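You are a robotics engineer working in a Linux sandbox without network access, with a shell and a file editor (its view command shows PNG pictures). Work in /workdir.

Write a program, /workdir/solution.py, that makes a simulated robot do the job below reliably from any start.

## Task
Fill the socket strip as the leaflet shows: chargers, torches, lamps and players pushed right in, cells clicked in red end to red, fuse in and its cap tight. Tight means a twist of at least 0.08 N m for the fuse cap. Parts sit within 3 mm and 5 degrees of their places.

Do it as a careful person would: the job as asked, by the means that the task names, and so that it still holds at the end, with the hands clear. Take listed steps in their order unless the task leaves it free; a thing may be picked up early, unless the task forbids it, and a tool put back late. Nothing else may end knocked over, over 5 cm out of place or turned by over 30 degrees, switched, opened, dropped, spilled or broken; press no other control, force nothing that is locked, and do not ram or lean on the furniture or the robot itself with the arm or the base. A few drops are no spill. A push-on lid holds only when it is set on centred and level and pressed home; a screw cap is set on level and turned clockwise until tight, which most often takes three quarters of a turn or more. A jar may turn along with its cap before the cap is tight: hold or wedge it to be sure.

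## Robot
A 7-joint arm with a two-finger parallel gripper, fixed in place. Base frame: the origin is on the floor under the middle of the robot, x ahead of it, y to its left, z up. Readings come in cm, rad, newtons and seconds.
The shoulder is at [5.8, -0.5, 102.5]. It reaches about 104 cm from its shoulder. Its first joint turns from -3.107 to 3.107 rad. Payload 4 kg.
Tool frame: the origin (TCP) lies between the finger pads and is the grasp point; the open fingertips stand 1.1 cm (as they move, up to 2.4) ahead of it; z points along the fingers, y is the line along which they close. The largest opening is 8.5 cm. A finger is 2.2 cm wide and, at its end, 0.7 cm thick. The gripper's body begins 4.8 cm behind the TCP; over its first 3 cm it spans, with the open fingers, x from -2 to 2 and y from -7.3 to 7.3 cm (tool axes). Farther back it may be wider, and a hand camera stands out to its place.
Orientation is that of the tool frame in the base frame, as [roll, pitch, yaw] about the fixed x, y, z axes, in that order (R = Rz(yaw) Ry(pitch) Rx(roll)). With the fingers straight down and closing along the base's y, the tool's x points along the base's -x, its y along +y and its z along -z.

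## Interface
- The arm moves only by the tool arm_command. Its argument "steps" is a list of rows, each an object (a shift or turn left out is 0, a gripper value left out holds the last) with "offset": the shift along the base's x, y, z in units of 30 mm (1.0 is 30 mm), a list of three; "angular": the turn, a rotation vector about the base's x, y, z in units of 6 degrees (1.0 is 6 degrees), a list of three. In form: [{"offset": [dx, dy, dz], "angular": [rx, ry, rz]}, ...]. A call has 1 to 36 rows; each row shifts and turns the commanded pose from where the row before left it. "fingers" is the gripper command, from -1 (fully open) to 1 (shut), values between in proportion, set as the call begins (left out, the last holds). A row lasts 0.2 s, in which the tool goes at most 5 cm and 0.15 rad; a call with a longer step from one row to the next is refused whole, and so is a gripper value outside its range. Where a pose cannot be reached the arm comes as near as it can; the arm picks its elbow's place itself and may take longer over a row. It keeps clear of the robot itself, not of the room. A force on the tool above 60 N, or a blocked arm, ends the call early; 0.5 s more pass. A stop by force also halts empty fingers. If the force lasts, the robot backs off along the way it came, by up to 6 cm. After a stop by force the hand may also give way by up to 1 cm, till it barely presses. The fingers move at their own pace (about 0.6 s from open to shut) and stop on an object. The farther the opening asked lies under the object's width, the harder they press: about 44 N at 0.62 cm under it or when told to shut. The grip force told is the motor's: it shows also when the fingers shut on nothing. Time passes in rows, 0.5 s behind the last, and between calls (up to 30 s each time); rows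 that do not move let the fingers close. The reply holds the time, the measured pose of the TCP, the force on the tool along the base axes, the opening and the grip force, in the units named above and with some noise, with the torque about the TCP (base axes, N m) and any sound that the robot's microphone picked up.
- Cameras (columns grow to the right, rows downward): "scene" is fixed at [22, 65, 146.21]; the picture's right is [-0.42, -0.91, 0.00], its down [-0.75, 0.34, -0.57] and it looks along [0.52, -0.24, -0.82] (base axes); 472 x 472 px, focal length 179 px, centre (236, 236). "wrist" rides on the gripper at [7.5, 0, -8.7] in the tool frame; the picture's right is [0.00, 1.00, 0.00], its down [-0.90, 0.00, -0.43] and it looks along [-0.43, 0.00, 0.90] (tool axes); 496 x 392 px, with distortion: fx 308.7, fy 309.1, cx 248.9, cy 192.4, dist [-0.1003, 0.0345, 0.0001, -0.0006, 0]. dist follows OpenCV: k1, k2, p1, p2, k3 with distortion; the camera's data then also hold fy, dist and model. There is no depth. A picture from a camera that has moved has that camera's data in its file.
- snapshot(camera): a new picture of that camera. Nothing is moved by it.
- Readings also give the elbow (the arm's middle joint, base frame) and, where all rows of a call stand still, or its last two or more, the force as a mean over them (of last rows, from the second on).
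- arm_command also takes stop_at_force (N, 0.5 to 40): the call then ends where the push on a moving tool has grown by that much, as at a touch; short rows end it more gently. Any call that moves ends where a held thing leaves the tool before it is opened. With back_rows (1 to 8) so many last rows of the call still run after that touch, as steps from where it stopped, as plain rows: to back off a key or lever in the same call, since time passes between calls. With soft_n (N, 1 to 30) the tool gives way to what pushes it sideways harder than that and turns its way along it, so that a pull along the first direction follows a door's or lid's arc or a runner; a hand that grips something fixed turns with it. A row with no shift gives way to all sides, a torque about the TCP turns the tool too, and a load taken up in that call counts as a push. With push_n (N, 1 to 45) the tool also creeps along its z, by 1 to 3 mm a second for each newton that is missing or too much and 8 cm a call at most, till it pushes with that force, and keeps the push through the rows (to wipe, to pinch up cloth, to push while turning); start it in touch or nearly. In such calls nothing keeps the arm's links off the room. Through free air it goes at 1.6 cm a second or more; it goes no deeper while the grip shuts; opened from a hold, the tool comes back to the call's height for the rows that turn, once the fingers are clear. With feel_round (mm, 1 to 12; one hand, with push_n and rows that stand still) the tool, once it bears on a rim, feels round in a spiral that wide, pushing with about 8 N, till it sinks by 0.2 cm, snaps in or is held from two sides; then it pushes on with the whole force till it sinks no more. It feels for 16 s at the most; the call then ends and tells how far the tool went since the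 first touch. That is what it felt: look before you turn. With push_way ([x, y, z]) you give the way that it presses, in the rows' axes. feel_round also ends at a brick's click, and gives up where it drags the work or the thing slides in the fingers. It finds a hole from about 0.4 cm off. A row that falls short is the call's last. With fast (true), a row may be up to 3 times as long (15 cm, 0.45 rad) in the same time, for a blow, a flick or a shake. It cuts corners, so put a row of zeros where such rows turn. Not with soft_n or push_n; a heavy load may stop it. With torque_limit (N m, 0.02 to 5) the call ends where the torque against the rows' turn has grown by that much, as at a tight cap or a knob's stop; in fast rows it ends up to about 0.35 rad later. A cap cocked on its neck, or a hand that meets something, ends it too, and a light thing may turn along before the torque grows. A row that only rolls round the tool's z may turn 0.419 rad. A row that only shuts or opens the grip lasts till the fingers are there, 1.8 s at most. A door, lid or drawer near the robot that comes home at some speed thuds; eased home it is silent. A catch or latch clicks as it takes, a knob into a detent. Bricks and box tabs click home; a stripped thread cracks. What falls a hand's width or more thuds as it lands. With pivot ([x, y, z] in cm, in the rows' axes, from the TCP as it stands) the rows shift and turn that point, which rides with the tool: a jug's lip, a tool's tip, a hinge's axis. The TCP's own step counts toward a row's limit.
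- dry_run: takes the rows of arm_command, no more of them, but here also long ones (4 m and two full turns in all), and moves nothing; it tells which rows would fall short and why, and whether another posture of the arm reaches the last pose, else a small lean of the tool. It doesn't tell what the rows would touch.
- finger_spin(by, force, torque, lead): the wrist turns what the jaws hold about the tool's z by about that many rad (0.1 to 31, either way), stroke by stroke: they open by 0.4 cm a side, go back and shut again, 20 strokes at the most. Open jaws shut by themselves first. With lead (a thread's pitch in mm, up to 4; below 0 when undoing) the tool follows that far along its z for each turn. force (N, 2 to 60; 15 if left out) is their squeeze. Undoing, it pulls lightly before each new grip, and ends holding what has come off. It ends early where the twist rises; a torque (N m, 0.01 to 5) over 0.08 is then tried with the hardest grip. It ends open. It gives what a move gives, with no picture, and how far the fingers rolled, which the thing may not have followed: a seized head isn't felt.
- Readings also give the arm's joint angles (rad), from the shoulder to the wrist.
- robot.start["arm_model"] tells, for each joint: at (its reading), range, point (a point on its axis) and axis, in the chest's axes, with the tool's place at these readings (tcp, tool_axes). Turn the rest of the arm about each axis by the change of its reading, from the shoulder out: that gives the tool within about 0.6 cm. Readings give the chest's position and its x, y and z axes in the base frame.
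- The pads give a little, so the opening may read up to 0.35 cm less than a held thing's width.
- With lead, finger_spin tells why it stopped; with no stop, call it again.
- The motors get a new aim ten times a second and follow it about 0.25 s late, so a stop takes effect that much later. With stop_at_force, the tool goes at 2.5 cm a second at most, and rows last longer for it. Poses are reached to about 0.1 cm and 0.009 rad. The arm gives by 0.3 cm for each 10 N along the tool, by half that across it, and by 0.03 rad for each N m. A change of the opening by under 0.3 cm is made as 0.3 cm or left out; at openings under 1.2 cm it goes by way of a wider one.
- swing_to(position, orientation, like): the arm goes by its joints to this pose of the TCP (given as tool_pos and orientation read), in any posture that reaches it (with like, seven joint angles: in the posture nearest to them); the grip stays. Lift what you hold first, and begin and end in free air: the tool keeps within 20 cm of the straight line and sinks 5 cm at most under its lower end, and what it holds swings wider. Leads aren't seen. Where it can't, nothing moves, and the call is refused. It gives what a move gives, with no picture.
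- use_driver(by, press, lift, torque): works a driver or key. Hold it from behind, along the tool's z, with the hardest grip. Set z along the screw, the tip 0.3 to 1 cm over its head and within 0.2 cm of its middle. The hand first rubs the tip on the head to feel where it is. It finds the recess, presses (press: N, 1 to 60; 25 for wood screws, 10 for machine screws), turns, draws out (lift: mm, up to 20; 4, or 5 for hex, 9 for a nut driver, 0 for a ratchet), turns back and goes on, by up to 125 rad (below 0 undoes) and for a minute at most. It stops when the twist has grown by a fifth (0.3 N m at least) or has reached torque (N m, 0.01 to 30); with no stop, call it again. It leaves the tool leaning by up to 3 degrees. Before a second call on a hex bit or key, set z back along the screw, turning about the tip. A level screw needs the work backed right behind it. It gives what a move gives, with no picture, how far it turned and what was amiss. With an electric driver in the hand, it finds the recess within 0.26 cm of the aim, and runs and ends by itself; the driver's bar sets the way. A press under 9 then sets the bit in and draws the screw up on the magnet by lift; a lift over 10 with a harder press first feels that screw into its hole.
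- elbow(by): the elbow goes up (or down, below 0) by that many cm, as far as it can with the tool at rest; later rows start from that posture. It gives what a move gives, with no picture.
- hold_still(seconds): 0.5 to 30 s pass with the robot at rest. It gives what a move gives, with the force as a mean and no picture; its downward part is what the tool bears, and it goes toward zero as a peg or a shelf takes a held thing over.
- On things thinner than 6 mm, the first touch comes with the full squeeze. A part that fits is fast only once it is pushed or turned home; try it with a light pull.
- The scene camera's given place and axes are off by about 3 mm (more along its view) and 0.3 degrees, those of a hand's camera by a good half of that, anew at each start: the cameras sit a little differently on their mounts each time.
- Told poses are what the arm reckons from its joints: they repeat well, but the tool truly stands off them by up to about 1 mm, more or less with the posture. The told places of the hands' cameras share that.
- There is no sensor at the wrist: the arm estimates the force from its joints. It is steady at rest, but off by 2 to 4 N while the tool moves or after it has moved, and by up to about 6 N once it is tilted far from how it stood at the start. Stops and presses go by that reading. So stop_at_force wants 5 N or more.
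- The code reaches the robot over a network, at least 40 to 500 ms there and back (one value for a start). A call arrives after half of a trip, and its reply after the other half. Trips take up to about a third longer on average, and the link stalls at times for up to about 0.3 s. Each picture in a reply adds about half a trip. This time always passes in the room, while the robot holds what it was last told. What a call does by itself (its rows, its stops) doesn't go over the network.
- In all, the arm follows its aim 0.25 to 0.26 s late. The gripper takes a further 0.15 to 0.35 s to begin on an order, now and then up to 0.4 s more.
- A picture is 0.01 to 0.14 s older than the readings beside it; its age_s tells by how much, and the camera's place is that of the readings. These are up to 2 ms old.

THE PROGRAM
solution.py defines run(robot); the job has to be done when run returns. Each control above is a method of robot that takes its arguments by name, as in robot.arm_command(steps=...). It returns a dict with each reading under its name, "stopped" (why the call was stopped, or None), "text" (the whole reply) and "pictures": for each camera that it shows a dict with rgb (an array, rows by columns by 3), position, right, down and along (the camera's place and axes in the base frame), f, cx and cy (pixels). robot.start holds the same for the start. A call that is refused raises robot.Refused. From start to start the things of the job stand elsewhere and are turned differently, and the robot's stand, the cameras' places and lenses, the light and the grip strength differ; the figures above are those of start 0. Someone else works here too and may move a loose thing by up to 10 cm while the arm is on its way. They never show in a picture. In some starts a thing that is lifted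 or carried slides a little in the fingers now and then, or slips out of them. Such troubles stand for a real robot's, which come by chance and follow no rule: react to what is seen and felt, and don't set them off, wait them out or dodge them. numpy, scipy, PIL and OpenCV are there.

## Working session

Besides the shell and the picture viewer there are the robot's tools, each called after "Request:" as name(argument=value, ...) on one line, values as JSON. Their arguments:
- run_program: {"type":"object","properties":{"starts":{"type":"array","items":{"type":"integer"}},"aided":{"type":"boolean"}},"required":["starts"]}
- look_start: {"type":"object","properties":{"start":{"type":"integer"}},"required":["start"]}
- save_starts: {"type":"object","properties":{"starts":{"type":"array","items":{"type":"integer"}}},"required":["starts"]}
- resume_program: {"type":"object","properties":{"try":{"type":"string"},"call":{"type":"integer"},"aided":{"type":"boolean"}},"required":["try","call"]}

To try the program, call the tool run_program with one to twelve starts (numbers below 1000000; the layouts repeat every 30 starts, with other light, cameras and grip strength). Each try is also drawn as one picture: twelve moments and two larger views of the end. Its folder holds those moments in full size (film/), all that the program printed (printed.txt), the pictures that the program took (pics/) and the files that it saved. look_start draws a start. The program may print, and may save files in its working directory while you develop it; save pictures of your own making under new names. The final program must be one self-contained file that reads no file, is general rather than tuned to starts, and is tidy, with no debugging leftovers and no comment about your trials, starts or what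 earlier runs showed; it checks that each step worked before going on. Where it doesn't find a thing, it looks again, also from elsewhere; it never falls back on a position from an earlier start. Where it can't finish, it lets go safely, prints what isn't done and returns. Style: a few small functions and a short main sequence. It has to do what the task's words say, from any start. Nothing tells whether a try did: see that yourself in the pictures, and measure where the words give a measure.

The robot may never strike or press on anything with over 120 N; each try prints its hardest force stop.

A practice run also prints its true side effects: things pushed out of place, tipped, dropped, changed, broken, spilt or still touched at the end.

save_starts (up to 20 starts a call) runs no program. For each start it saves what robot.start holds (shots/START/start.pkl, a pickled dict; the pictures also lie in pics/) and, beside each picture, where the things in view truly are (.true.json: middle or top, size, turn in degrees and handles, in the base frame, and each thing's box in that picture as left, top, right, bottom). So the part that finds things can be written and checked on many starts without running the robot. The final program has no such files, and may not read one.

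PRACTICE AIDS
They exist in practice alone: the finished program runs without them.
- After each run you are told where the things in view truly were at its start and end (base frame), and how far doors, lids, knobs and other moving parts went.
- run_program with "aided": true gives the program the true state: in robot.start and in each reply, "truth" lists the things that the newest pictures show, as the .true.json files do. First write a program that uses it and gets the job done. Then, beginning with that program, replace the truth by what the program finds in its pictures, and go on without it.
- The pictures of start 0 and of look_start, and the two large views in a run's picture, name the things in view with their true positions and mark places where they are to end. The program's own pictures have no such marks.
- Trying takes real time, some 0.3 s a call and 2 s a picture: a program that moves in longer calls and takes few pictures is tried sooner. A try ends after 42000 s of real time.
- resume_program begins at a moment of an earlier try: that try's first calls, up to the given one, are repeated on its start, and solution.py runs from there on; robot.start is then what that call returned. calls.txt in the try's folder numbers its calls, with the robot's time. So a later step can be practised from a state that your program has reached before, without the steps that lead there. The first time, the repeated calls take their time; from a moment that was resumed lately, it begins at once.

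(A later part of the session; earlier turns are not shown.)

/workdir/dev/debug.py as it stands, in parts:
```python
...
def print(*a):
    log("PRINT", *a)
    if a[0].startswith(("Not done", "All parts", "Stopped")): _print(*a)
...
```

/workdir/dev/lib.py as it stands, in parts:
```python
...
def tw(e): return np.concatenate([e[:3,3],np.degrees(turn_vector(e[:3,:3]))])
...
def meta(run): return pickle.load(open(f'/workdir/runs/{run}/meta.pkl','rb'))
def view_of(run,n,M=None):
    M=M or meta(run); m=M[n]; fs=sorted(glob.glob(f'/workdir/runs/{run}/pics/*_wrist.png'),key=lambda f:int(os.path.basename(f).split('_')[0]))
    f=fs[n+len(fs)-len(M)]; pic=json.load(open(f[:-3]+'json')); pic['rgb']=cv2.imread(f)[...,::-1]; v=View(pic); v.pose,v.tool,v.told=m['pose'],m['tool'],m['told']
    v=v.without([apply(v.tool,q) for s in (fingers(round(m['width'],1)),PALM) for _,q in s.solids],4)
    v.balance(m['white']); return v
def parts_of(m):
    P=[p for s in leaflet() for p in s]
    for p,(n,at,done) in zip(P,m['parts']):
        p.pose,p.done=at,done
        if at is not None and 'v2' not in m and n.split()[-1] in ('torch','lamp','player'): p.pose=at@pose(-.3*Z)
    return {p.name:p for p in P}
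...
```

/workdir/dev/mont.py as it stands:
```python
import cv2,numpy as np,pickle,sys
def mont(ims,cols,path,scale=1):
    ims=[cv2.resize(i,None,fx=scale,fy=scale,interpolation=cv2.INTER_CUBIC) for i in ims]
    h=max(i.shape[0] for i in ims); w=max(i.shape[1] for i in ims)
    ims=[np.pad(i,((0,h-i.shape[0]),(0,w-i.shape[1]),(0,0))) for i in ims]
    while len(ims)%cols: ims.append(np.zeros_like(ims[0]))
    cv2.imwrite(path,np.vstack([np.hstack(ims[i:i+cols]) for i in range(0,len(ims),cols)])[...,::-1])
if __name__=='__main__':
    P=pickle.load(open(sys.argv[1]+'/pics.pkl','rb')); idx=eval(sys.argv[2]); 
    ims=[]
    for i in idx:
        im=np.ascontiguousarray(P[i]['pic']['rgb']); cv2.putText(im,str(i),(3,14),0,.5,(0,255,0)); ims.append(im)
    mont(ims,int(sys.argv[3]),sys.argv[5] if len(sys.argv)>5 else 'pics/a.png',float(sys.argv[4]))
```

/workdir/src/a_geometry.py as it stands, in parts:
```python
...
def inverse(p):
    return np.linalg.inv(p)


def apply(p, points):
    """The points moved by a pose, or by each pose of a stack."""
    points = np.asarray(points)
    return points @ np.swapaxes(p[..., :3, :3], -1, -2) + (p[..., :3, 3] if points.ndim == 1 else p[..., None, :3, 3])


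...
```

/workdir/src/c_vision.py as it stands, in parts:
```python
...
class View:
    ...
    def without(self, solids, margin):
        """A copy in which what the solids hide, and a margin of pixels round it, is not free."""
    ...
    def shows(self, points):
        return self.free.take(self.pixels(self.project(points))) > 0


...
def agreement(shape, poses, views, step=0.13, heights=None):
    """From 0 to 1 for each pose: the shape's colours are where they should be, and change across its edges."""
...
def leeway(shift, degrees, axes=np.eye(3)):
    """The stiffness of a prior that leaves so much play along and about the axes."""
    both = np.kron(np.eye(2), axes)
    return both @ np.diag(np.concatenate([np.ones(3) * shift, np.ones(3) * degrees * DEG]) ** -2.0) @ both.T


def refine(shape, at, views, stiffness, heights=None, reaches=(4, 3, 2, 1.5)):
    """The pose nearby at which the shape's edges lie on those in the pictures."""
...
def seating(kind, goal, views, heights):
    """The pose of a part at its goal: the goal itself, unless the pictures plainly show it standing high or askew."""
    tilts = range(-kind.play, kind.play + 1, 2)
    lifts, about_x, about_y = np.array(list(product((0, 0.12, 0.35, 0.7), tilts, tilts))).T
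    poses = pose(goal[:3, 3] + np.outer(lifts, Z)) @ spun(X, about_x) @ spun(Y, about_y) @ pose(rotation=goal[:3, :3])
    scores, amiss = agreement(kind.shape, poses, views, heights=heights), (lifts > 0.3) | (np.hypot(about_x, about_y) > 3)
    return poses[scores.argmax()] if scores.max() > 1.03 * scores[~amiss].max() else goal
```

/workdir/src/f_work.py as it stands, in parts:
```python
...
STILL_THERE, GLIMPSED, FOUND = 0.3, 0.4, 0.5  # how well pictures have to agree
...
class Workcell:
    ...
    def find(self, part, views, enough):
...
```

```bash
cd /workdir; cat dev/debug.py dev/sec.py dev/t10.py dev/lib.py; cat runs/031_start13/printed.txt
```

```text
# ================= development logging (not part of the final program)
import pickle, time, traceback
np.set_printoptions(precision=2, suppress=True, linewidth=200)
LOG = open("log.txt", "w"); META = []; TRUTH = {}; STATE = {}
_print = print
def log(*a):
    c = STATE.get("cell"); t = c.arm.reply.get("time_s", 0) if c else 0
    _print("%4.0f" % t, *a, file=LOG); LOG.flush()
def print(*a):
    log("PRINT", *a)
    if a[0].startswith(("Not done", "All parts", "Stopped")): _print(*a)
def tw(e): return np.concatenate([e[:3, 3], np.degrees(turn_vector(e[:3, :3]))])
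def describe(at):
    return "%s lean %.0f slant %.0f yaw %.0f" % (at[:3, 3], angle(at[:3, 2], -Z), 90 - angle(at[:3, 1], Z), np.degrees(np.arctan2(at[1, 0], at[0, 0])))
def true_err(c, part, at):
    if at is None: return ""
    mid = apply(at, part.kind.shape.middle); key = "rechargeable" if part.name.startswith("cell") else "fuse cap" if part.name == "fuse cap" else part.name.split()[0]
    T = [t for t in TRUTH.get("last") or [] if (t["name"] == "fuse" if part.name == "fuse" else t["name"].startswith(key))]
    s = "at %s tilt %.0f" % (mid, angle(at[:3, 2], Z))
    if not T: return s
    t = min(T, key=lambda t: np.linalg.norm(apply(inverse(c.arm.bench), t["centre"]) - mid))
    return s + " err %s true tilt %d" % (mid - apply(inverse(c.arm.bench), t["centre"]), t["tilt"])
class Spy:
    def __init__(s, robot): s.robot, s.start, s.Refused, s.n = robot, robot.start, robot.Refused, 0
    def __getattr__(s, name):
        def call(**kw):
            r = getattr(s.robot, name)(**kw); s.n += 1
            if r.get("truth") is not None:
                TRUTH["last"] = r["truth"] + [t for t in TRUTH.get("last") or [] if t["name"] not in [u["name"] for u in r["truth"]]]
            known = ('stopped','text','time_s','tool_pos','orientation','ft_force','ft_torque','width','finger_force','joint angles','elbow','pictures','truth','chest position','chest axes',"joints allow a turn about the tool's z of",'mean force','stops so far')
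            more = {k: v for k, v in r.items() if k not in known and 'stopped' not in k}
            if name != "snapshot" and (r["stopped"] and "stop_at_force" not in kw or more or "push_n" in kw or name == "elbow"):
                log("      #%d" % s.n, name, "z %.2f" % (r["tool_pos"][2] - STATE["cell"].arm.bench[2, 3]), "F", r["ft_force"], "Tz", r["ft_torque"][2], "w", r["width"], (r["stopped"] or "")[:70], str(more or "").replace("the tool went since the first touch", "went")[:330])
            return r
        return call
def wrap(cls, name, after=None, before=None):
    if not hasattr(cls, name): return
    old = getattr(cls, name)
    def new(self, *a, **k):
        memo = before(self, *a, **k) if before else None; t = time.process_time()
        r = old(self, *a, **k); STATE["cpu"] = time.process_time() - t
        if after: after(self, r, memo, *a, **k)
        return r
    setattr(cls, name, new)
def saw(c, v, memo, *a):
    META.append(dict(v2=1, call=c.robot.n, pose=v.pose, tool=v.tool, told=v.told, width=c.arm.width, white=c.white, bench=c.arm.bench, mount=c.mount, truth=TRUTH.get("last"),
                     parts=[(p.name, p.pose, p.done) for p in c.parts], shift=c.camera_shift, held=c.held and c.held.name, in_hand=c.in_hand)); v.number = len(META) - 1
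    pickle.dump(META, open("meta.pkl", "wb"))
wrap(Workcell, "__init__", lambda c, r, m, *a: STATE.update(cell=c))
wrap(Workcell, "look", saw)
wrap(Workcell, "calibrate", lambda c, r, m, *a: log("bench", tw(c.arm.bench), "mount", tw(c.mount), "white", c.white))
_locate = locate
def locate(*a):
    r = _locate(*a); STATE["score"] = r[0]; return r
_agreement = agreement
def agreement(*a, **k):
    r = STATE["agree"] = _agreement(*a, **k); return r
wrap(Workcell, "find", lambda c, r, m, part, views, enough: log("  find" if enough == FOUND else "  glimpse", part.name, "%.2f" % STATE["score"], true_err(c, part, part.pose), "views", [v.number for v in views][-2:]))
wrap(Workcell, "in_view", lambda c, r, m, part: log("  in_view %.2f" % STATE["agree"][0], part.name, true_err(c, part, part.pose), "view", len(META) - 1))
wrap(Workcell, "advance", None, lambda c, part: log("== FIT", part.name, "#%d" % c.robot.n, "view", len(META) - 1))
wrap(Workcell, "press_home", None, lambda c, part, goal: log("  PRESS HOME", part.name, tw(inverse(pose(goal[:3, 3])) @ part.pose @ inverse(pose(rotation=goal[:3, :3])))))
wrap(Workcell, "confirm", lambda c, r, m, part, goal: log("  confirmed", part.name, true_err(c, part, goal)))
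wrap(Workcell, "make_room", None, lambda c, part: log("  MAKE ROOM"))
wrap(Planner, "shove", lambda p, r, m, *a: log("  SHOVE", describe(r[0]), "by", (r[1] - r[0])[:3, 3], "%.1fs" % STATE["cpu"]))
wrap(Workcell, "survey", None, lambda c: log("== SURVEY #%d" % c.robot.n))
wrap(Arm, "swing", lambda a, r, m, goal: log("  swing", r, describe(goal), m, "->", a.reply["joint angles"]), lambda a, goal: a.reply["joint angles"])
wrap(Arm, "tap", lambda a, r, m, touch: log("      tap", touch[:2, 3], "z %.2f" % r, "F", a.reply["ft_force"][2]))
wrap(Arm, "lower", lambda a, r, m, goal, g: log("      lower", r, "off", (a.tool - goal)[:3, 3], "%.1f" % swing_angle(a.tool, goal), "F", a.reply["ft_force"][2], "J", np.array(a.reply["joint angles"])))
_move = Arm.move
def move(a, goal, step=2.5, **o):
    r = _move(a, goal, step, **o)
    if step == 0.17: STATE.setdefault("press", []).append("%.2f/%.0f" % (a.tool[2, 3], a.reply["ft_force"][2]))
    return r
Arm.move = move
wrap(Arm, "press", lambda a, r, m, f: log("      press", " ".join(STATE.pop("press", [])), "end %.2f/%.0f" % (a.tool[2, 3], a.reply["ft_force"][2]), a.heard))
def hold_note(c, r, m):
    s = STATE["agree"]
    log("  hold %.2f best %.2f at %.1f" % (s[:5].max(), s.max(), s.argmax() * 0.1 - 0.2), "" if c.in_hand is m else "SLID", "w", c.arm.width, true_err(c, c.held, META[-1]["tool"] @ c.in_hand), "view", len(META) - 1)
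wrap(Workcell, "see_hold", hold_note, lambda c: c.in_hand)
wrap(Planner, "first_move", lambda p, r, m, at, goal, *a: log("  plan", describe(r[0][0]), "w", r[0][2], "askew %.0f" % (0 if p.kind.twins is ROUND else swing_angle(r[0][0] @ r[0][1], at)), "-> goal" if np.allclose(r[1], goal) else "-> %s" % tw(r[1]), "%.1fs" % STATE["cpu"]))
wrap(Workcell, "carry", lambda c, r, m, *a: log("  put", describe(r)))
_run = run
def run(robot):
    try: _run(Spy(robot))
    except Exception: log(traceback.format_exc()); raise
    log("END cpu %.0f" % time.process_time(), "setbacks", {p.name: p.setbacks for p in STATE["cell"].parts if p.setbacks})
def restored(robot, run_dir, view):
    m = pickle.load(open("/workdir/runs/%s/meta.pkl" % run_dir, "rb"))[view]; steps = leaflet()
    start = dict(robot.start); s0 = pickle.load(open("/workdir/shots/%d/start.pkl" % (int(run_dir.split("start")[1]) % 30), "rb"))
    spy = Spy(robot); spy.start = {**s0, **start, "pictures": s0["pictures"]}
    c = Workcell(spy, [p for s in steps for p in s]); c.arm.bench, c.mount, c.white, c.unknown_height = m["bench"], m["mount"], m["white"], 0
    c.camera_shift = m.get("shift", pose(-(s0["pictures"]["wrist"]["position"] - (pose(s0["tool_pos"], Rotation.from_euler("xyz", s0["orientation"]).as_matrix()) @ CAMERA)[:3, 3])))
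    for p, (n, at, done) in zip(c.parts, m["parts"]):
        p.pose, p.done, p.home = at, done, at
        if done: p.pose = min((g for g, _ in p.goals), key=lambda g: abs(g - at).sum())
        if n == m["held"] and not done and not c.held: c.held, c.in_hand, c.held_width = p, m["in_hand"], round(m["width"], 1)
    return c, steps
def say(c, tag=""):
    r = c.arm.reply; _print(tag, c.arm.tool[:3, 3], "F", r["ft_force"], "T", r["ft_torque"], "w", r["width"], r.get("heard", ""), (r["stopped"] or "")[:60])

def part_named(c, name): return next(p for p in c.parts if p.name == name)
def force(c):
    c.arm.reply = c.robot.hold_still(seconds=0.6); return c.arm.bench[:3, :3].T @ c.arm.reply["ft_force"]
import sys,re
# sec.py RUN name [maxlines] [skip regex]: the log sections of one part
L=open(f'/workdir/runs/{sys.argv[1]}/log.txt').read().splitlines(); on=False; out=[]
skip=sys.argv[4] if len(sys.argv)>4 else 'lag'
for l in L:
    if '== FIT' in l: on=sys.argv[2] in l
    if on and not re.search(skip,l) and not ('  find' in l and sys.argv[2] not in l):
        l=re.sub(r"stopped in row (\d+): the force on the tool changed.*?ask\S*","TOUCH",l); l=re.sub(r"stopped in row \d+: it sank and bears again.*?sides;","SANK",l)
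        out.append(re.sub(r' +',' ',l.replace('arm_command','').replace('true tilt','tt'))[:170])
a,_,b=(sys.argv[3] if len(sys.argv)>3 else '60').rpartition(':')
print('\n'.join(out[int(a or 0):int(b)]))
exec(open('/workdir/dev/lib.py').read())
class C(Workcell):
    def __init__(s,P): s.parts=list(P.values()); s.held=None; s.leaflet_y=16.5; s.rng=np.random.default_rng(0)
_s=search
def search(kind,spots,*a):
    spots=list(spots); print('spots',np.array(spots).round(1).tolist()); r=_s(kind,spots,*a)
    for s,at in sorted(r,key=lambda r:-r[0])[:4]: print('   %.2f'%s,apply(at,kind.shape.middle),at[:3,2])
    return r
run,ns,name=sys.argv[1],eval(sys.argv[2]),sys.argv[3]
M=meta(run); V=[view_of(run,n,M) for n in ns]; P=parts_of(M[ns[0]]); c=C(P); p=P[name]
for k in range(2):
    P[name].pose=parts_of(M[ns[0]])[name].pose; c.find(p,V,GLIMPSED); print(p.middle if p.pose is not None else None)
import sys,glob,pickle,time,json
sys.path.insert(0,'/workdir/dev')
for f in sorted(glob.glob('/workdir/src/*.py')): exec(compile(open(f).read(),f,'exec'))
from mont import mont
np.set_printoptions(precision=2,suppress=True,linewidth=170)
def true_bench(i):
    T=json.load(open(f'/workdir/shots/{i%30}/pics/000_scene.true.json'))
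    return T
def bench_of(things):
    ref={'pink':-3.6,'blue':-8.6,'orange':-18.6,'green':-28.6}
    for t in things:
        c=t['name'].split()[0]
        if c in ref and t['tilt']==0: return pose(t['centre'][:2]+[73])@spun(Z,t['yaw'])@pose([-ref[c],8.5,0])
def true_bench(i): return bench_of(json.load(open(f'/workdir/shots/{i%30}/pics/000_scene.true.json'))['things'])
def start_offset(i):
    s=pickle.load(open(f'/workdir/shots/{i}/start.pkl','rb'))
    tool=pose(s['tool_pos'],Rotation.from_euler('xyz',s['orientation']).as_matrix())
    return s['pictures']['wrist']['position']-(tool@CAMERA)[:3,3]
def load7(i):
    P=pickle.load(open(f'/workdir/runs/007_start{i}/pics.pkl','rb')); off=start_offset(i); V=[]
    for p in P:
        v=View(p['pic']); v.pose=v.told=pose(-off)@v.told; v.cover(fingers(8.5),v.told@inverse(CAMERA),6); V.append(v)
    return P,V
def tw(e): return np.concatenate([e[:3,3],np.degrees(turn_vector(e[:3,:3]))])
def draw(view,items,scale=2,centre=None,half=60):
    im=np.uint8(view.rgb.clip(0,255)); x0=y0=0
    if centre is not None:
        c=view.project(np.array(centre,float)); x0,y0=int(c[0])-half,int(c[1])-half
        im=cv2.warpAffine(im,np.float32([[1,0,-x0],[0,1,-y0]]),(2*half,2*half))
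    im=cv2.resize(im,None,fx=scale,fy=scale,interpolation=cv2.INTER_CUBIC)
    for shape,at in items:
        if at is None: continue
        pts=shape.outline(apply(inverse(at),view.pose[:3,3]))[0]
        for p in (view.project(apply(at,pts))-[x0,y0]+.5)*scale-.5:
            if abs(p).max()<5000: cv2.circle(im,(int(p[0]*8),int(p[1]*8)),6,(0,255,0),-1,cv2.LINE_AA,3)
    return im
def truth_of(P):
    T={}
    for p in P[:5]:
        B=pose(p['o']+[0,0,73],p['B'])
        for t in p['truth']:
            n=t['name']; k='cell' if 'rechargeable' in n else 'cap' if 'cap' in n else n.split()[0]
            c=apply(inverse(B),t['centre']); L=T.setdefault(k,[])
            L[:]=[x for x in L if k=='cell' and np.linalg.norm(x[0]-c)>1]+[(c,t['tilt'],(t['yaw']-np.degrees(np.arctan2(B[1,0],B[0,0]))+180)%360-180)]
    return T
def cal7(i):
    P,V=load7(i); b,m,white=pickle.load(open('/workdir/dev/cal7.pkl','rb'))[i]
    for v in V:
        v.cover(Shape(WRIST.solids[0]),v.told@inverse(CAMERA),6); v.balance(white); v.pose=inverse(b)@v.told@m
    return P,V
import os
def meta(run): return pickle.load(open(f'/workdir/runs/{run}/meta.pkl','rb'))
def view_of(run,n,M=None):
    M=M or meta(run); m=M[n]; fs=sorted(glob.glob(f'/workdir/runs/{run}/pics/*_wrist.png'),key=lambda f:int(os.path.basename(f).split('_')[0]))
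    f=fs[n+len(fs)-len(M)]; pic=json.load(open(f[:-3]+'json')); pic['rgb']=cv2.imread(f)[...,::-1]; v=View(pic); v.pose,v.tool,v.told=m['pose'],m['tool'],m['told']
    v=v.without([apply(v.tool,q) for s in (fingers(round(m['width'],1)),PALM) for _,q in s.solids],4)
    v.balance(m['white']); return v
def parts_of(m):
    P=[p for s in leaflet() for p in s]
    for p,(n,at,done) in zip(P,m['parts']):
        p.pose,p.done=at,done
        if at is not None and 'v2' not in m and n.split()[-1] in ('torch','lamp','player'): p.pose=at@pose(-.3*Z)
    return {p.name:p for p in P}
def ground_of(P,*without):
    h=FURNITURE.copy()
    for p in P.values():
        if p.pose is not None and p.name not in without: pile(h,p.kind.shape,p.pose)
    return h
def truth_at(m,key):
    t=[t for t in m['truth'] if key in t['name']][0]; return apply(inverse(m['bench']),t['centre']),t['tilt'],(t['yaw']-np.degrees(np.arctan2(m['bench'][1,0],m['bench'][0,0]))+180)%360-180
Not done: yellow torch.
```

```bash
cd /workdir; python dev/sec.py 031_start13 "orange lamp" 60; echo ------; python dev/sec.py 031_start13 "yellow torch" 120 'tap|lag|glimpse'
```

```text
1134 == FIT orange lamp #525 view 119
1145 find orange lamp 0.70 at [-18.62 -8.49 4.75] tilt 0 err [ 0.12 -0.03 0.05] tt 0 views [120, 121]
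1145 plan [-19.27 -8.5 6.33] lean 0 slant 0 yaw 180 w 2.0 askew 0 -> goal 0.4s
1154 in_view 0.47 orange lamp at [-18.62 -8.49 4.75] tilt 0 err [ 0.12 -0.03 0.05] tt 0 view 122
1162 lower True off [ 0.03 -0.03 -0.03] 0.3 F 1.1 J [ 0.84 0.63 -0.32 2. 0.36 0.56 0.95]
1165 hold 0.42 best 0.42 at 0.0 w 2.0 at [-18.68 -8.52 7.26] tilt 0 err [-0.02 0.01 -0.04] tt 0 view 123
1175 hold 0.43 best 0.43 at -0.1 w 2.0 at [20.76 9.46 13.31] tilt 0 err [ 0.02 -0.01 0.01] tt 0 view 124
1175 put [21.46 9.5 12.32] lean 0 slant 0 yaw -0
1180 lower False off [-0.02 0.07 0.82] 0.3 F 4.1 J [ 0.48 0.95 0.45 0.99 -0.38 1.27 -0.88]
1183 tap [21.21 9.5 ] z 13.05 F 7.5
1187 tap [21.71 9.5 ] z 13.26 F 9.9
1190 tap [21.46 9.5 ] z 13.07 F 8.1
1195 #554 z 12.21 F [-6.4, -2.0, 24.2] Tz 0.1 w 2.0 {'heard': 'snap'}
1198 press 13.00/14 12.82/19 12.74/25 12.21/24 end 12.22/4 snap
1211 find orange lamp 0.75 at [20.9 9.48 10.74] tilt 0 err [ 0.09 -0.07 -0.06] tt 1 views [125, 126]
1211 confirmed orange lamp at [20.84 9.5 10.75] tilt 0 err [ 0.03 -0.05 -0.05] tt 1
1379 == FIT orange lamp #638 view 146
1388 find orange lamp 0.61 at [20.68 9.27 11.65] tilt 1 err [-0.13 -0.28 0.86] tt 1 views [147, 148]
1388 PRINT orange lamp: it does not sit in its place
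1704 == FIT orange lamp #808 view 218
1704 == SURVEY #808
1734 glimpse orange lamp 0.80 at [21.24 9.28 11.65] tilt 1 err [ 0.44 -0.27 0.86] tt 1 views [225, 226]
1734 glimpse yellow torch 0.61 at [ 4.66 9.31 11.06] tilt 1 err [ 0.26 -0.25 0.86] tt 0 views [225, 226]
1746 #829 elbow z 17.61 F [0.2, -0.9, 0.1] Tz 0.0 w 8.51 {'out of reach, approached as far as the arm can': 'row 1'}
1749 find orange lamp 0.52 at [20.9 9.49 10.71] tilt 1 err [ 0.09 -0.06 -0.08] tt 1 views [227, 228]
1749 plan [21.56 9.53 12.29] lean 1 slant 0 yaw 3 w 2.0 askew 0 -> goal 0.2s
1756 in_view 0.58 orange lamp at [20.9 9.49 10.71] tilt 1 err [ 0.09 -0.06 -0.08] tt 1 view 229
1764 lower True off [ 0.02 -0.03 -0.01] 0.2 F 2.0 J [ 0.4 0.96 0.25 0.97 -0.22 1.25 -0.91]
1765 #838 z 14.71 F [0.1, -0.3, -1.3] Tz 0.15 w 2.04 {'heard': 'pop'}
1767 hold 0.40 best 0.40 at -0.2 w 2.04 at [20.9 9.47 13.18] tilt 1 err [ 0.03 -0. -0.02] tt 1 view 230
1769 hold 0.41 best 0.41 at -0.2 w 2.04 at [20.84 9.43 13.17] tilt 0 err [ 0.1 -0.04 -0.13] tt 2 view 231
1769 put [21.51 9.5 12.37] lean 0 slant 0 yaw -0
1774 lower False off [0.02 0.07 0.81] 0.3 F 2.5 J [ 0.41 0.94 0.27 0.97 -0.22 1.26 -0.97]
1778 tap [21.26 9.5 ] z 13.25 F 9.0
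1781 tap [21.76 9.5 ] z 13.24 F 9.2
1784 tap [21.51 9.5 ] z 13.07 F 6.4
1789 #853 z 12.20 F [-4.3, -2.0, 22.9] Tz 0.21 w 2.0 {'heard': 'snap'}
1792 press 13.00/11 12.96/18 12.72/22 12.20/23 end 12.20/3 snap
1808 find orange lamp 0.55 at [20.87 9.51 10.73] tilt 1 err [ 0.06 -0.03 -0.07] tt 0 views [232, 233]
1808 confirmed orange lamp at [20.84 9.5 10.75] tilt 0 err [ 0.03 -0.05 -0.05] tt 0
------
1211 == FIT yellow torch #562 view 126
1223 find yellow torch 0.78 at [-23.56 -12.48 0.8 ] tilt 85 err [-0.02 -0.06 -0. ] tt 85 views [127, 128]
1223 plan [-23.44 -12.48 2.28] lean 5 slant -5 yaw 88 w 6.9 askew 0 -> [ 35.5 -4.25 1.05 69.28 69.28 -69.28] 2.9s
1232 in_view 0.66 yellow torch at [-23.56 -12.48 0.8 ] tilt 85 err [-0.02 -0.06 -0. ] tt 85 view 129
1238 lower True off [-0.05 -0. -0.07] 0.3 F 2.9 J [ 1.09 0.67 -0.07 2.13 -0.14 0.32 -0.26]
1242 hold 0.61 best 0.61 at 0.0 w 6.88 at [-23.61 -12.5 3.8 ] tilt 85 err [ 0.01 -0.01 -0. ] tt 85 view 130
1251 hold 0.62 best 0.62 at 0.0 w 6.88 at [35.26 -6.83 2.92] tilt 90 err [ 0.04 0.04 -0.07] tt 90 view 131
1251 put [35.49 -6.8 2.49] lean 0 slant -0 yaw -180
1256 lower True off [0.05 0.01 0.07] 0.2 F 1.7 J [-0.3 1.04 -0.52 1.28 0.54 0.96 2.04]
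1260 == FIT yellow torch #583 view 131
1267 find yellow torch 0.84 at [35.5 -6.88 0.8 ] tilt 85 err [ 0.07 -0.09 0.01] tt 85 views [132, 133]
1267 plan [35.51 -8.74 2.91] lean 45 slant 0 yaw -90 w 2.0 askew 0 -> goal 0.5s
1283 in_view 0.59 yellow torch at [35.5 -6.88 0.8 ] tilt 85 err [ 0.07 -0.09 0.01] tt 85 view 134
1290 lower True off [-0. 0.02 0.03] 0.3 F 2.0 J [-0.64 0.99 -0.33 1.79 -1.32 0.48 -0.63]
1293 hold 0.52 best 0.52 at -0.1 w 2.0 at [35.46 -6.89 2.76] tilt 85 err [ 0.03 -0.09 -0.13] tt 85 view 135
1307 #601 elbow z 14.56 F [2.2, -0.5, 1.6] Tz 0.45 w 2.0 {'out of reach, approached as far as the arm can': 'row 1'}
1311 hold 0.59 best 0.59 at 0.1 w 2.0 at [ 4.53 9.45 12.57] tilt 0 err [ 0.05 -0.04 0.07] tt 1 view 136
1311 put [ 6.41 9.5 12.17] lean 40 slant 0 yaw -180
1316 lower False off [0.01 0.08 0.82] 0.6 F 4.5 J [ 0.24 1.08 0.02 0.9 -0.6 1.58 2.25]
1329 #614 z 12.19 F [0.5, -2.0, 20.2] Tz 0.49 w 2.0 {'heard': 'snap'}
1332 press 12.86/16 12.65/21 12.19/20 end 12.21/2 snap
1345 find yellow torch 0.61 at [ 4.48 9.5 10.16] tilt 0 err [ 0.07 -0.06 -0.04] tt 0 views [137, 138]
1345 confirmed yellow torch at [ 4.44 9.5 10.15] tilt 0 err [ 0.04 -0.06 -0.05] tt 0
1392 == FIT yellow torch #645 view 148
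1392 == SURVEY #645
1433 find yellow torch 0.48 views [157, 158]
1433 == SURVEY #666
1445 #672 elbow z 26.18 F [-1.2, -0.3, -1.0] Tz 0.04 w 8.51 {'out of reach, approached as far as the arm can': 'row 1'}
1451 #676 elbow z 25.84 F [-0.6, 0.9, 0.2] Tz 0.04 w 8.51 {'out of reach, approached as far as the arm can': 'row 1'}
1502 == SURVEY #703
1525 #714 elbow z 26.21 F [-1.8, -0.3, -0.9] Tz 0.05 w 8.51 {'out of reach, approached as far as the arm can': 'row 1'}
1531 #718 elbow z 25.82 F [-1.9, -0.3, 0.4] Tz 0.02 w 8.51 {'out of reach, approached as far as the arm can': 'row 1'}
1552 find yellow torch 0.44 views [183, 184]
1552 == SURVEY #728
1561 #732 elbow z 25.85 F [-0.6, -0.5, -0.3] Tz 0.17 w 8.51 {'out of reach, approached as far as the arm can': 'row 1'}
1628 find yellow torch 0.43 views [201, 202]
1628 == SURVEY #767
1648 #778 elbow z 26.32 F [-2.5, -0.3, -0.2] Tz 0.16 w 8.51 {'out of reach, approached as far as the arm can': 'row 1'}
1654 #782 elbow z 25.82 F [-0.7, -0.2, -0.5] Tz 0.0 w 8.51 {'out of reach, approached as far as the arm can': 'row 1'}
1698 PRINT yellow torch: it was not found
1808 == FIT yellow torch #862 view 233
1816 find yellow torch 0.39 views [234, 235]
1816 == SURVEY #866
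1878 == SURVEY #899
1921 find yellow torch 0.46 views [260, 261]
1921 == SURVEY #920
1983 == SURVEY #953
2002 #962 elbow z 26.28 F [-1.0, -0.5, -0.7] Tz 0.17 w 8.51 {'out of reach, approached as far as the arm can': 'row 1'}
2027 find yellow torch 0.51 at [ 5.65 9.68 10.48] tilt 20 err [1.24 0.13 0.28] tt 0 views [286, 287]
2027 plan [ 5.02 8.89 14.19] lean 15 slant 15 yaw 138 w 2.1 askew 0 -> goal 0.2s
2032 in_view 0.46 yellow torch at [ 5.65 9.68 10.48] tilt 20 err [1.24 0.13 0.28] tt 0 view 288
2039 lower False off [-0.06 -0.09 0.72] 0.5 F -0.3 J [ 0.93 0.67 0.45 1.55 -0.15 0.77 1.13]
2040 lower False off [-0.08 -0.07 0.73] 0.2 F -0.1 J [ 0.93 0.67 0.45 1.57 -0.14 0.75 1.13]
2040 PRINT yellow torch: the fingers met something on their way down
2045 == FIT yellow torch #985 view 288
2045 == SURVEY #985
2060 #993 elbow z 25.69 F [-0.6, -1.1, -1.0] Tz 0.15 w 8.51 {'out of reach, approached as far as the arm can': 'row 1'}
2085 find yellow torch 0.45 views [297, 298]
2085 == SURVEY #1007
2104 #1017 elbow z 26.18 F [-2.3, -1.0, -1.6] Tz 0.05 w 8.51 {'out of reach, approached as far as the arm can': 'row 1'}
2109 #1021 elbow z 25.86 F [-2.0, -1.0, -0.2] Tz 0.02 w 8.51 {'out of reach, approached as far as the arm can': 'row 1'}
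2152 == SURVEY #1044
2196 find yellow torch 0.44 views [323, 324]
2196 == SURVEY #1065
2213 #1073 elbow z 26.04 F [-0.3, -2.7, 0.4] Tz 0.13 w 8.51 {'out of reach, approached as far as the arm can': 'row 1'}
2263 == SURVEY #1100
2306 #1121 elbow z 19.65 F [-0.4, -0.4, 0.3] Tz -0.07 w 8.51 {'out of reach, approached as far as the arm can': 'row 1'}
2309 find yellow torch 0.41 views [349, 350]
2309 PRINT yellow torch: it was not found
2314 == FIT yellow torch #1126 view 350
2314 == SURVEY #1126
2375 == SURVEY #1159
2418 find yellow torch 0.52 at [ 5.48 9.09 10.6 ] tilt 20 err [ 1.07 -0.46 0.4 ] tt 1 views [375, 376]
2418 plan [ 5.46 8.46 12.67] lean 11 slant 11 yaw 126 w 2.0 askew 0 -> goal 0.2s
2423 in_view 0.57 yellow torch at [ 5.48 9.09 10.6 ] tilt 20 err [ 1.07 -0.46 0.4 ] tt 1 view 377
2428 lower False off [-0.39 -0. 1.97] 0.4 F 0.7 J [ 0.89 0.68 0.47 1.54 -0.29 0.81 1.06]
2432 lower True off [-0.14 -0.09 0.07] 0.2 F 4.6 J [ 0.86 0.7 0.45 1.56 -0.3 0.77 1.08]
2433 #1188 z 17.11 F [-0.4, -0.4, -1.7] Tz 0.02 w 1.18 {'heard': 'pop'}
2435 hold 0.32 best 0.46 at 1.6 SLID w 1.18 at [ 5.92 9.1 13.35] tilt 20 err [ 1.23 -1.3 -1.15] tt 10 view 378
2440 hold 0.48 best 0.48 at -0.2 w 1.18 at [ 4.45 9.41 12.55] tilt 0 err [ 1.32 -0.01 -1.65] tt 17 view 379
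2440 put [ 5.85 9.5 13.74] lean 20 slant 0 yaw -180
2446 lower True off [0.12 0.15 0.42] 0.2 F 5.2 J [ 0.38 0.89 0.02 1.1 -0.35 1.32 2.1 ]
2458 #1203 z 10.51 F [1.0, -1.0, 2.7] Tz 0.27 w 0.0 stopped in row 1: the held thing left the tool; the commanded pose is 
2460 press 14.09/10 13.94/15 13.80/20 13.71/27 13.67/30 13.57/33 13.53/35 13.42/38 13.29/38 10.51/3 end 10.51/2 
2460 PRINT yellow torch: it did not click in
2460 PRINT yellow torch: it slipped out of the fingers
2464 == FIT yellow torch #1207 view 379
2464 == SURVEY #1207
2487 #1220 elbow z 25.77 F [-1.1, -1.7, 0.9] Tz 0.19 w 8.47 {'out of reach, approached as far as the arm can': 'row 1'}
2506 find yellow torch 0.61 at [ 6.03 10.8 8.81] tilt 84 err [0. 0.05 0.21] tt 69 views [388, 389]
2506 plan [ 7.45 11.24 11.1 ] lean 35 slant -3 yaw -170 w 1.2 askew 0 -> [-28.61 -8.5 1.6 0. 0. 0. ] 2.7s
2514 in_view 0.60 yellow torch at [ 6.03 10.8 8.81] tilt 84 err [0. 0.05 0.21] tt 69 view 390
2521 lower True off [-0.06 0.01 -0.04] 0.3 F 2.7 J [ 0.31 1.26 -0.04 0.5 -0.4 1.81 2.22]
2525 hold 0.42 best 0.47 at 1.1 w 1.18 at [ 6.06 10.89 15.79] tilt 85 err [-0.05 -0.08 0.29] tt 70 view 391
2533 hold 0.30 best 0.30 at -0.2 w 1.18 at [-28.86 -8.25 7.82] tilt 0 err [-0.01 -0.15 -0.39] tt 16 view 392
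2533 put [-28.61 -6.36 5.8 ] lean 50 slant 0 yaw 90
2535 lower False off [-0.28 0.22 3.66] 0.5 F 2.6 J [ 1.24 1.25 0.41 0.82 -0.54 2.01 -0.12]
2551 press 9.49/17 end 9.55/2 
2551 PRINT yellow torch: it did not go down into its place
2554 hold 0.29 best 0.29 at -0.2 w 1.18 at [-28.78 -8.27 7.82] tilt 0 err [-0.01 -0.1 -0.39] tt 17 view 393
2554 put [-28.61 -6.36 5.8 ] lean 50 slant 0 yaw 90
2556 lower False off [-0.1 0.14 3.69] 0.7 F 3.0 J [ 1.23 1.24 0.39 0.83 -0.52 2. -0.12]
2571 press end 9.60/4 
2571 PRINT yellow torch: it did not go down into its place
2574 hold 0.29 best 0.29 at -0.2 w 1.18 at [-28.75 -8.38 7.82] tilt 0 err [ 0.02 -0.07 -0.39] tt 17 view 394
2574 put [-28.61 -6.36 5.8 ] lean 50 slant 0 yaw 90
2576 lower False off [-0.15 0.1 3.66] 0.3 F 2.9 J [ 1.23 1.24 0.39 0.84 -0.52 2. -0.12]
2592 press 9.46/14 end 9.53/2 
2592 PRINT yellow torch: it did not go down into its place
2599 == FIT yellow torch #1283 view 394
2599 == SURVEY #1283
2641 find yellow torch 0.32 views [403, 404]
2641 == SURVEY #1304
2662 #1316 elbow z 25.87 F [0.0, -0.7, -0.6] Tz 0.18 w 8.51 {'out of reach, approached as far as the arm can': 'row 1'}
2706 == SURVEY #1339
2753 find yellow torch 0.44 views [429, 430]
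2753 == SURVEY #1361
2814 == SURVEY #1394
2833 #1403 elbow z 25.97 F [-0.7, -1.2, 0.9] Tz 0.21 w 8.51 {'out of reach, approached as far as the arm can': 'row 1'}
2863 find yellow torch 0.50 views [455, 456]
```

```bash
cd /workdir; cat dev/pv.py; grep -n "" runs/031_start13/log.txt | sed -n '/1345 *confirmed yellow/,/1433 /p' | cut -c1-200; python dev/pv.py 031_start13 "[125,126,147,148,157,158,227,228]" "orange lamp" 110
```

```text
# pv.py RUN "views" part [half] : crops round a part with its believed outline (pose taken from the NEXT view's meta with +1)
exec(open('/workdir/dev/lib.py').read())
run,ns,name=sys.argv[1],eval(sys.argv[2]),sys.argv[3]; M=meta(run); half=int(sys.argv[4]) if len(sys.argv)>4 else 90; ims=[]
for n in ns:
    v=view_of(run,n,M); m=M[n]; p=parts_of(M[min(max(ns)+1,len(M)-1)] if len(sys.argv)>5 else m)[name]
    at=m['tool']@m['in_hand'] if m['held']==name else p.pose
    im=draw(v,[(p.kind.shape,at)],2,apply(at,p.kind.shape.middle),half); cv2.putText(im,str(n),(3,14),0,.5,(0,255,0)); ims.append(im)
mont(ims,4,'pics/a.png')
276:1345   confirmed yellow torch at [ 4.44  9.5  10.15] tilt 0 err [ 0.04 -0.06 -0.05] true tilt 0
277:1345 == FIT blue player #622 view 138
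278:1352   find blue player 0.83 at [1.68 9.52 9.99] tilt 1 err [-0.04 -0.04 -0.01] true tilt 0 views [139, 140]
279:1352   confirmed blue player at [1.64 9.5  9.95] tilt 0 err [-0.08 -0.06 -0.05] true tilt 0
280:1352 == FIT red torch #626 view 140
281:1360   find red torch 0.87 at [-14.67   9.53  10.16] tilt 1 err [ 0.02 -0.04 -0.04] true tilt 1 views [141, 142]
282:1360   confirmed red torch at [-14.76   9.5   10.15] tilt 0 err [-0.07 -0.07 -0.05] true tilt 1
283:1360 == FIT green lamp #630 view 142
284:1369   find green lamp 0.68 at [-11.88   9.51  10.72] tilt 1 err [ 0.05  0.02 -0.08] true tilt 1 views [143, 144]
285:1369   confirmed green lamp at [-11.96   9.5   10.75] tilt 0 err [-0.03  0.   -0.05] true tilt 1
286:1369 == FIT pink player #634 view 144
287:1379   find pink player 0.90 at [18.06  9.49  9.98] tilt 0 err [ 0.01  0.02 -0.02] true tilt 0 views [145, 146]
288:1379   confirmed pink player at [18.04  9.5   9.95] tilt 0 err [-0.01  0.02 -0.05] true tilt 0
289:1379 == FIT orange lamp #638 view 146
290:1388   find orange lamp 0.61 at [20.68  9.27 11.65] tilt 1 err [-0.13 -0.28  0.86] true tilt 1 views [147, 148]
291:1388 PRINT orange lamp: it does not sit in its place
292:1392 == FIT yellow torch #645 view 148
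293:1392 == SURVEY #645
294:1422   glimpse orange lamp 0.70 at [21.06  9.35 11.65] tilt 1 err [ 0.25 -0.19  0.86] true tilt 1 views [155, 156]
295:1422   glimpse yellow torch 0.72 at [ 4.48  9.48 10.14] tilt 1 err [ 0.07 -0.08 -0.06] true tilt 0 views [155, 156]
296:1433   find yellow torch 0.48  views [157, 158]
```

View /workdir/pics/a.png

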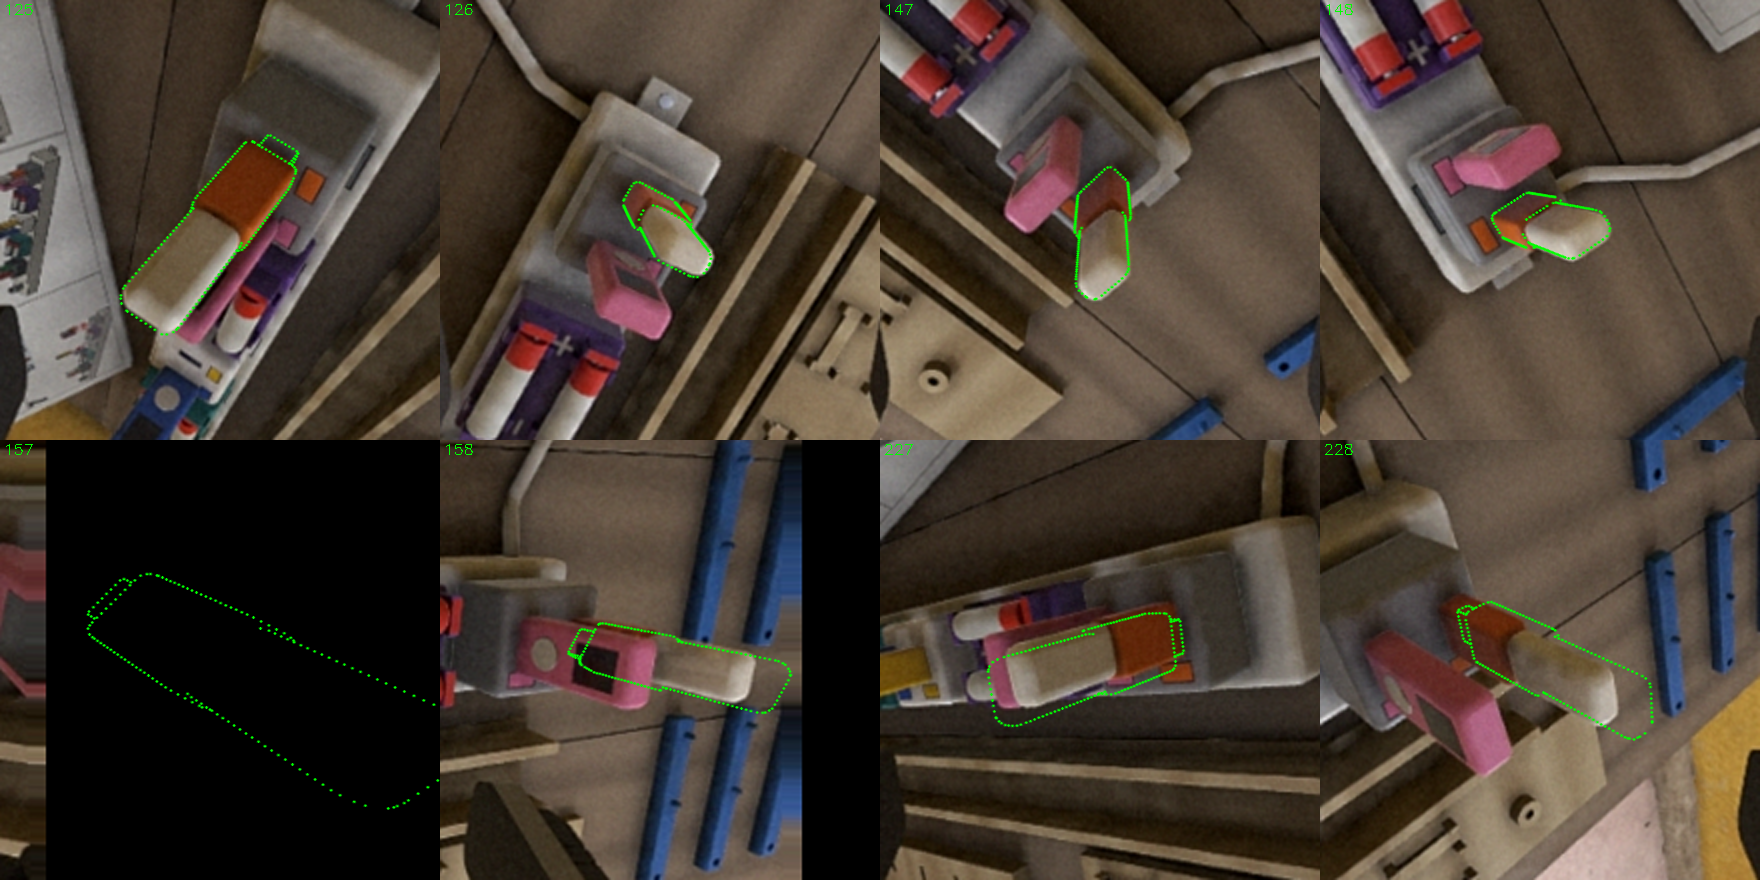

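```bash
cd /workdir; cat > dev/t11.py <<'EOF'
exec(open('/workdir/dev/lib.py').read())
class C(Workcell):
    def __init__(s,P): s.parts=list(P.values()); s.held=None; s.leaflet_y=16.5; s.rng=np.random.default_rng(0)
run,ns,name=sys.argv[1],eval(sys.argv[2]),sys.argv[3]
M=meta(run); V=[view_of(run,n,M) for n in ns]; P=parts_of(M[ns[0]]); c=C(P); p=P[name]
g=min((g for g,_ in p.goals),key=lambda g:abs(g-(p.pose if p.pose is not None else g)).sum()); p.pose=g
ground=c.ground(p); part=p; self=c
alike = [apply(other.pose, points) for other in self.parts for colour, points in other.kind.shape.solids
                 if other is not part and other.pose is not None and (other.kind is part.kind or other.done and colour == part.kind.colour)]
W=[v.without(alike,1) for v in V]
for VV in (V,W):
  for step in (0.13,0.3):
    print(step,[agreement(p.kind.shape,g[None],[v],step,ground).round(2) for v in VV],agreement(p.kind.shape,g[None],VV,step,ground),[v.shows(p.middle) for v in VV])
print(tw(inverse(g)@seating(p.kind,g,W,ground)))
at=refine(p.kind.shape,g,W,leeway(.06,1),ground); print(tw(inverse(g)@at),agreement(p.kind.shape,at[None],W,heights=ground))
c.find(p,V,FOUND); print(p.pose if p.pose is None else p.middle)
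EOF
python dev/t11.py 031_start13 "[147,148]" "orange lamp";python dev/t11.py 031_start13 "[157,158]" "yellow torch"; python dev/pv.py 031_start13 "[137,138,157,158,183,184,201,202]" "yellow torch" 110 2>&1 | tail -1
```

```text
0.13 [array([0.39]), array([0.46])] [0.44] [np.True_, np.True_]
0.3 [array([0.41]), array([0.46])] [0.45] [np.True_, np.True_]
0.13 [array([0.4]), array([0.46])] [0.45] [np.True_, np.True_]
0.3 [array([0.42]), array([0.46])] [0.46] [np.True_, np.True_]
[0. 0. 0. 0. 0. 0.]
[0.   0.01 0.01 0.16 0.73 0.11] [0.47]
[20.69  9.27 11.65]
0.13 [array([0.47]), array([0.4])] [0.45] [np.True_, np.True_]
0.3 [array([0.49]), array([0.4])] [0.46] [np.True_, np.True_]
0.13 [array([0.46]), array([0.42])] [0.46] [np.True_, np.True_]
0.3 [array([0.48]), array([0.41])] [0.47] [np.True_, np.True_]
[0. 0. 0. 0. 0. 0.]
[ 0.04  0.01 -0.01  0.3   0.53  0.02] [0.47]
[ 4.5   9.49 10.14]
```

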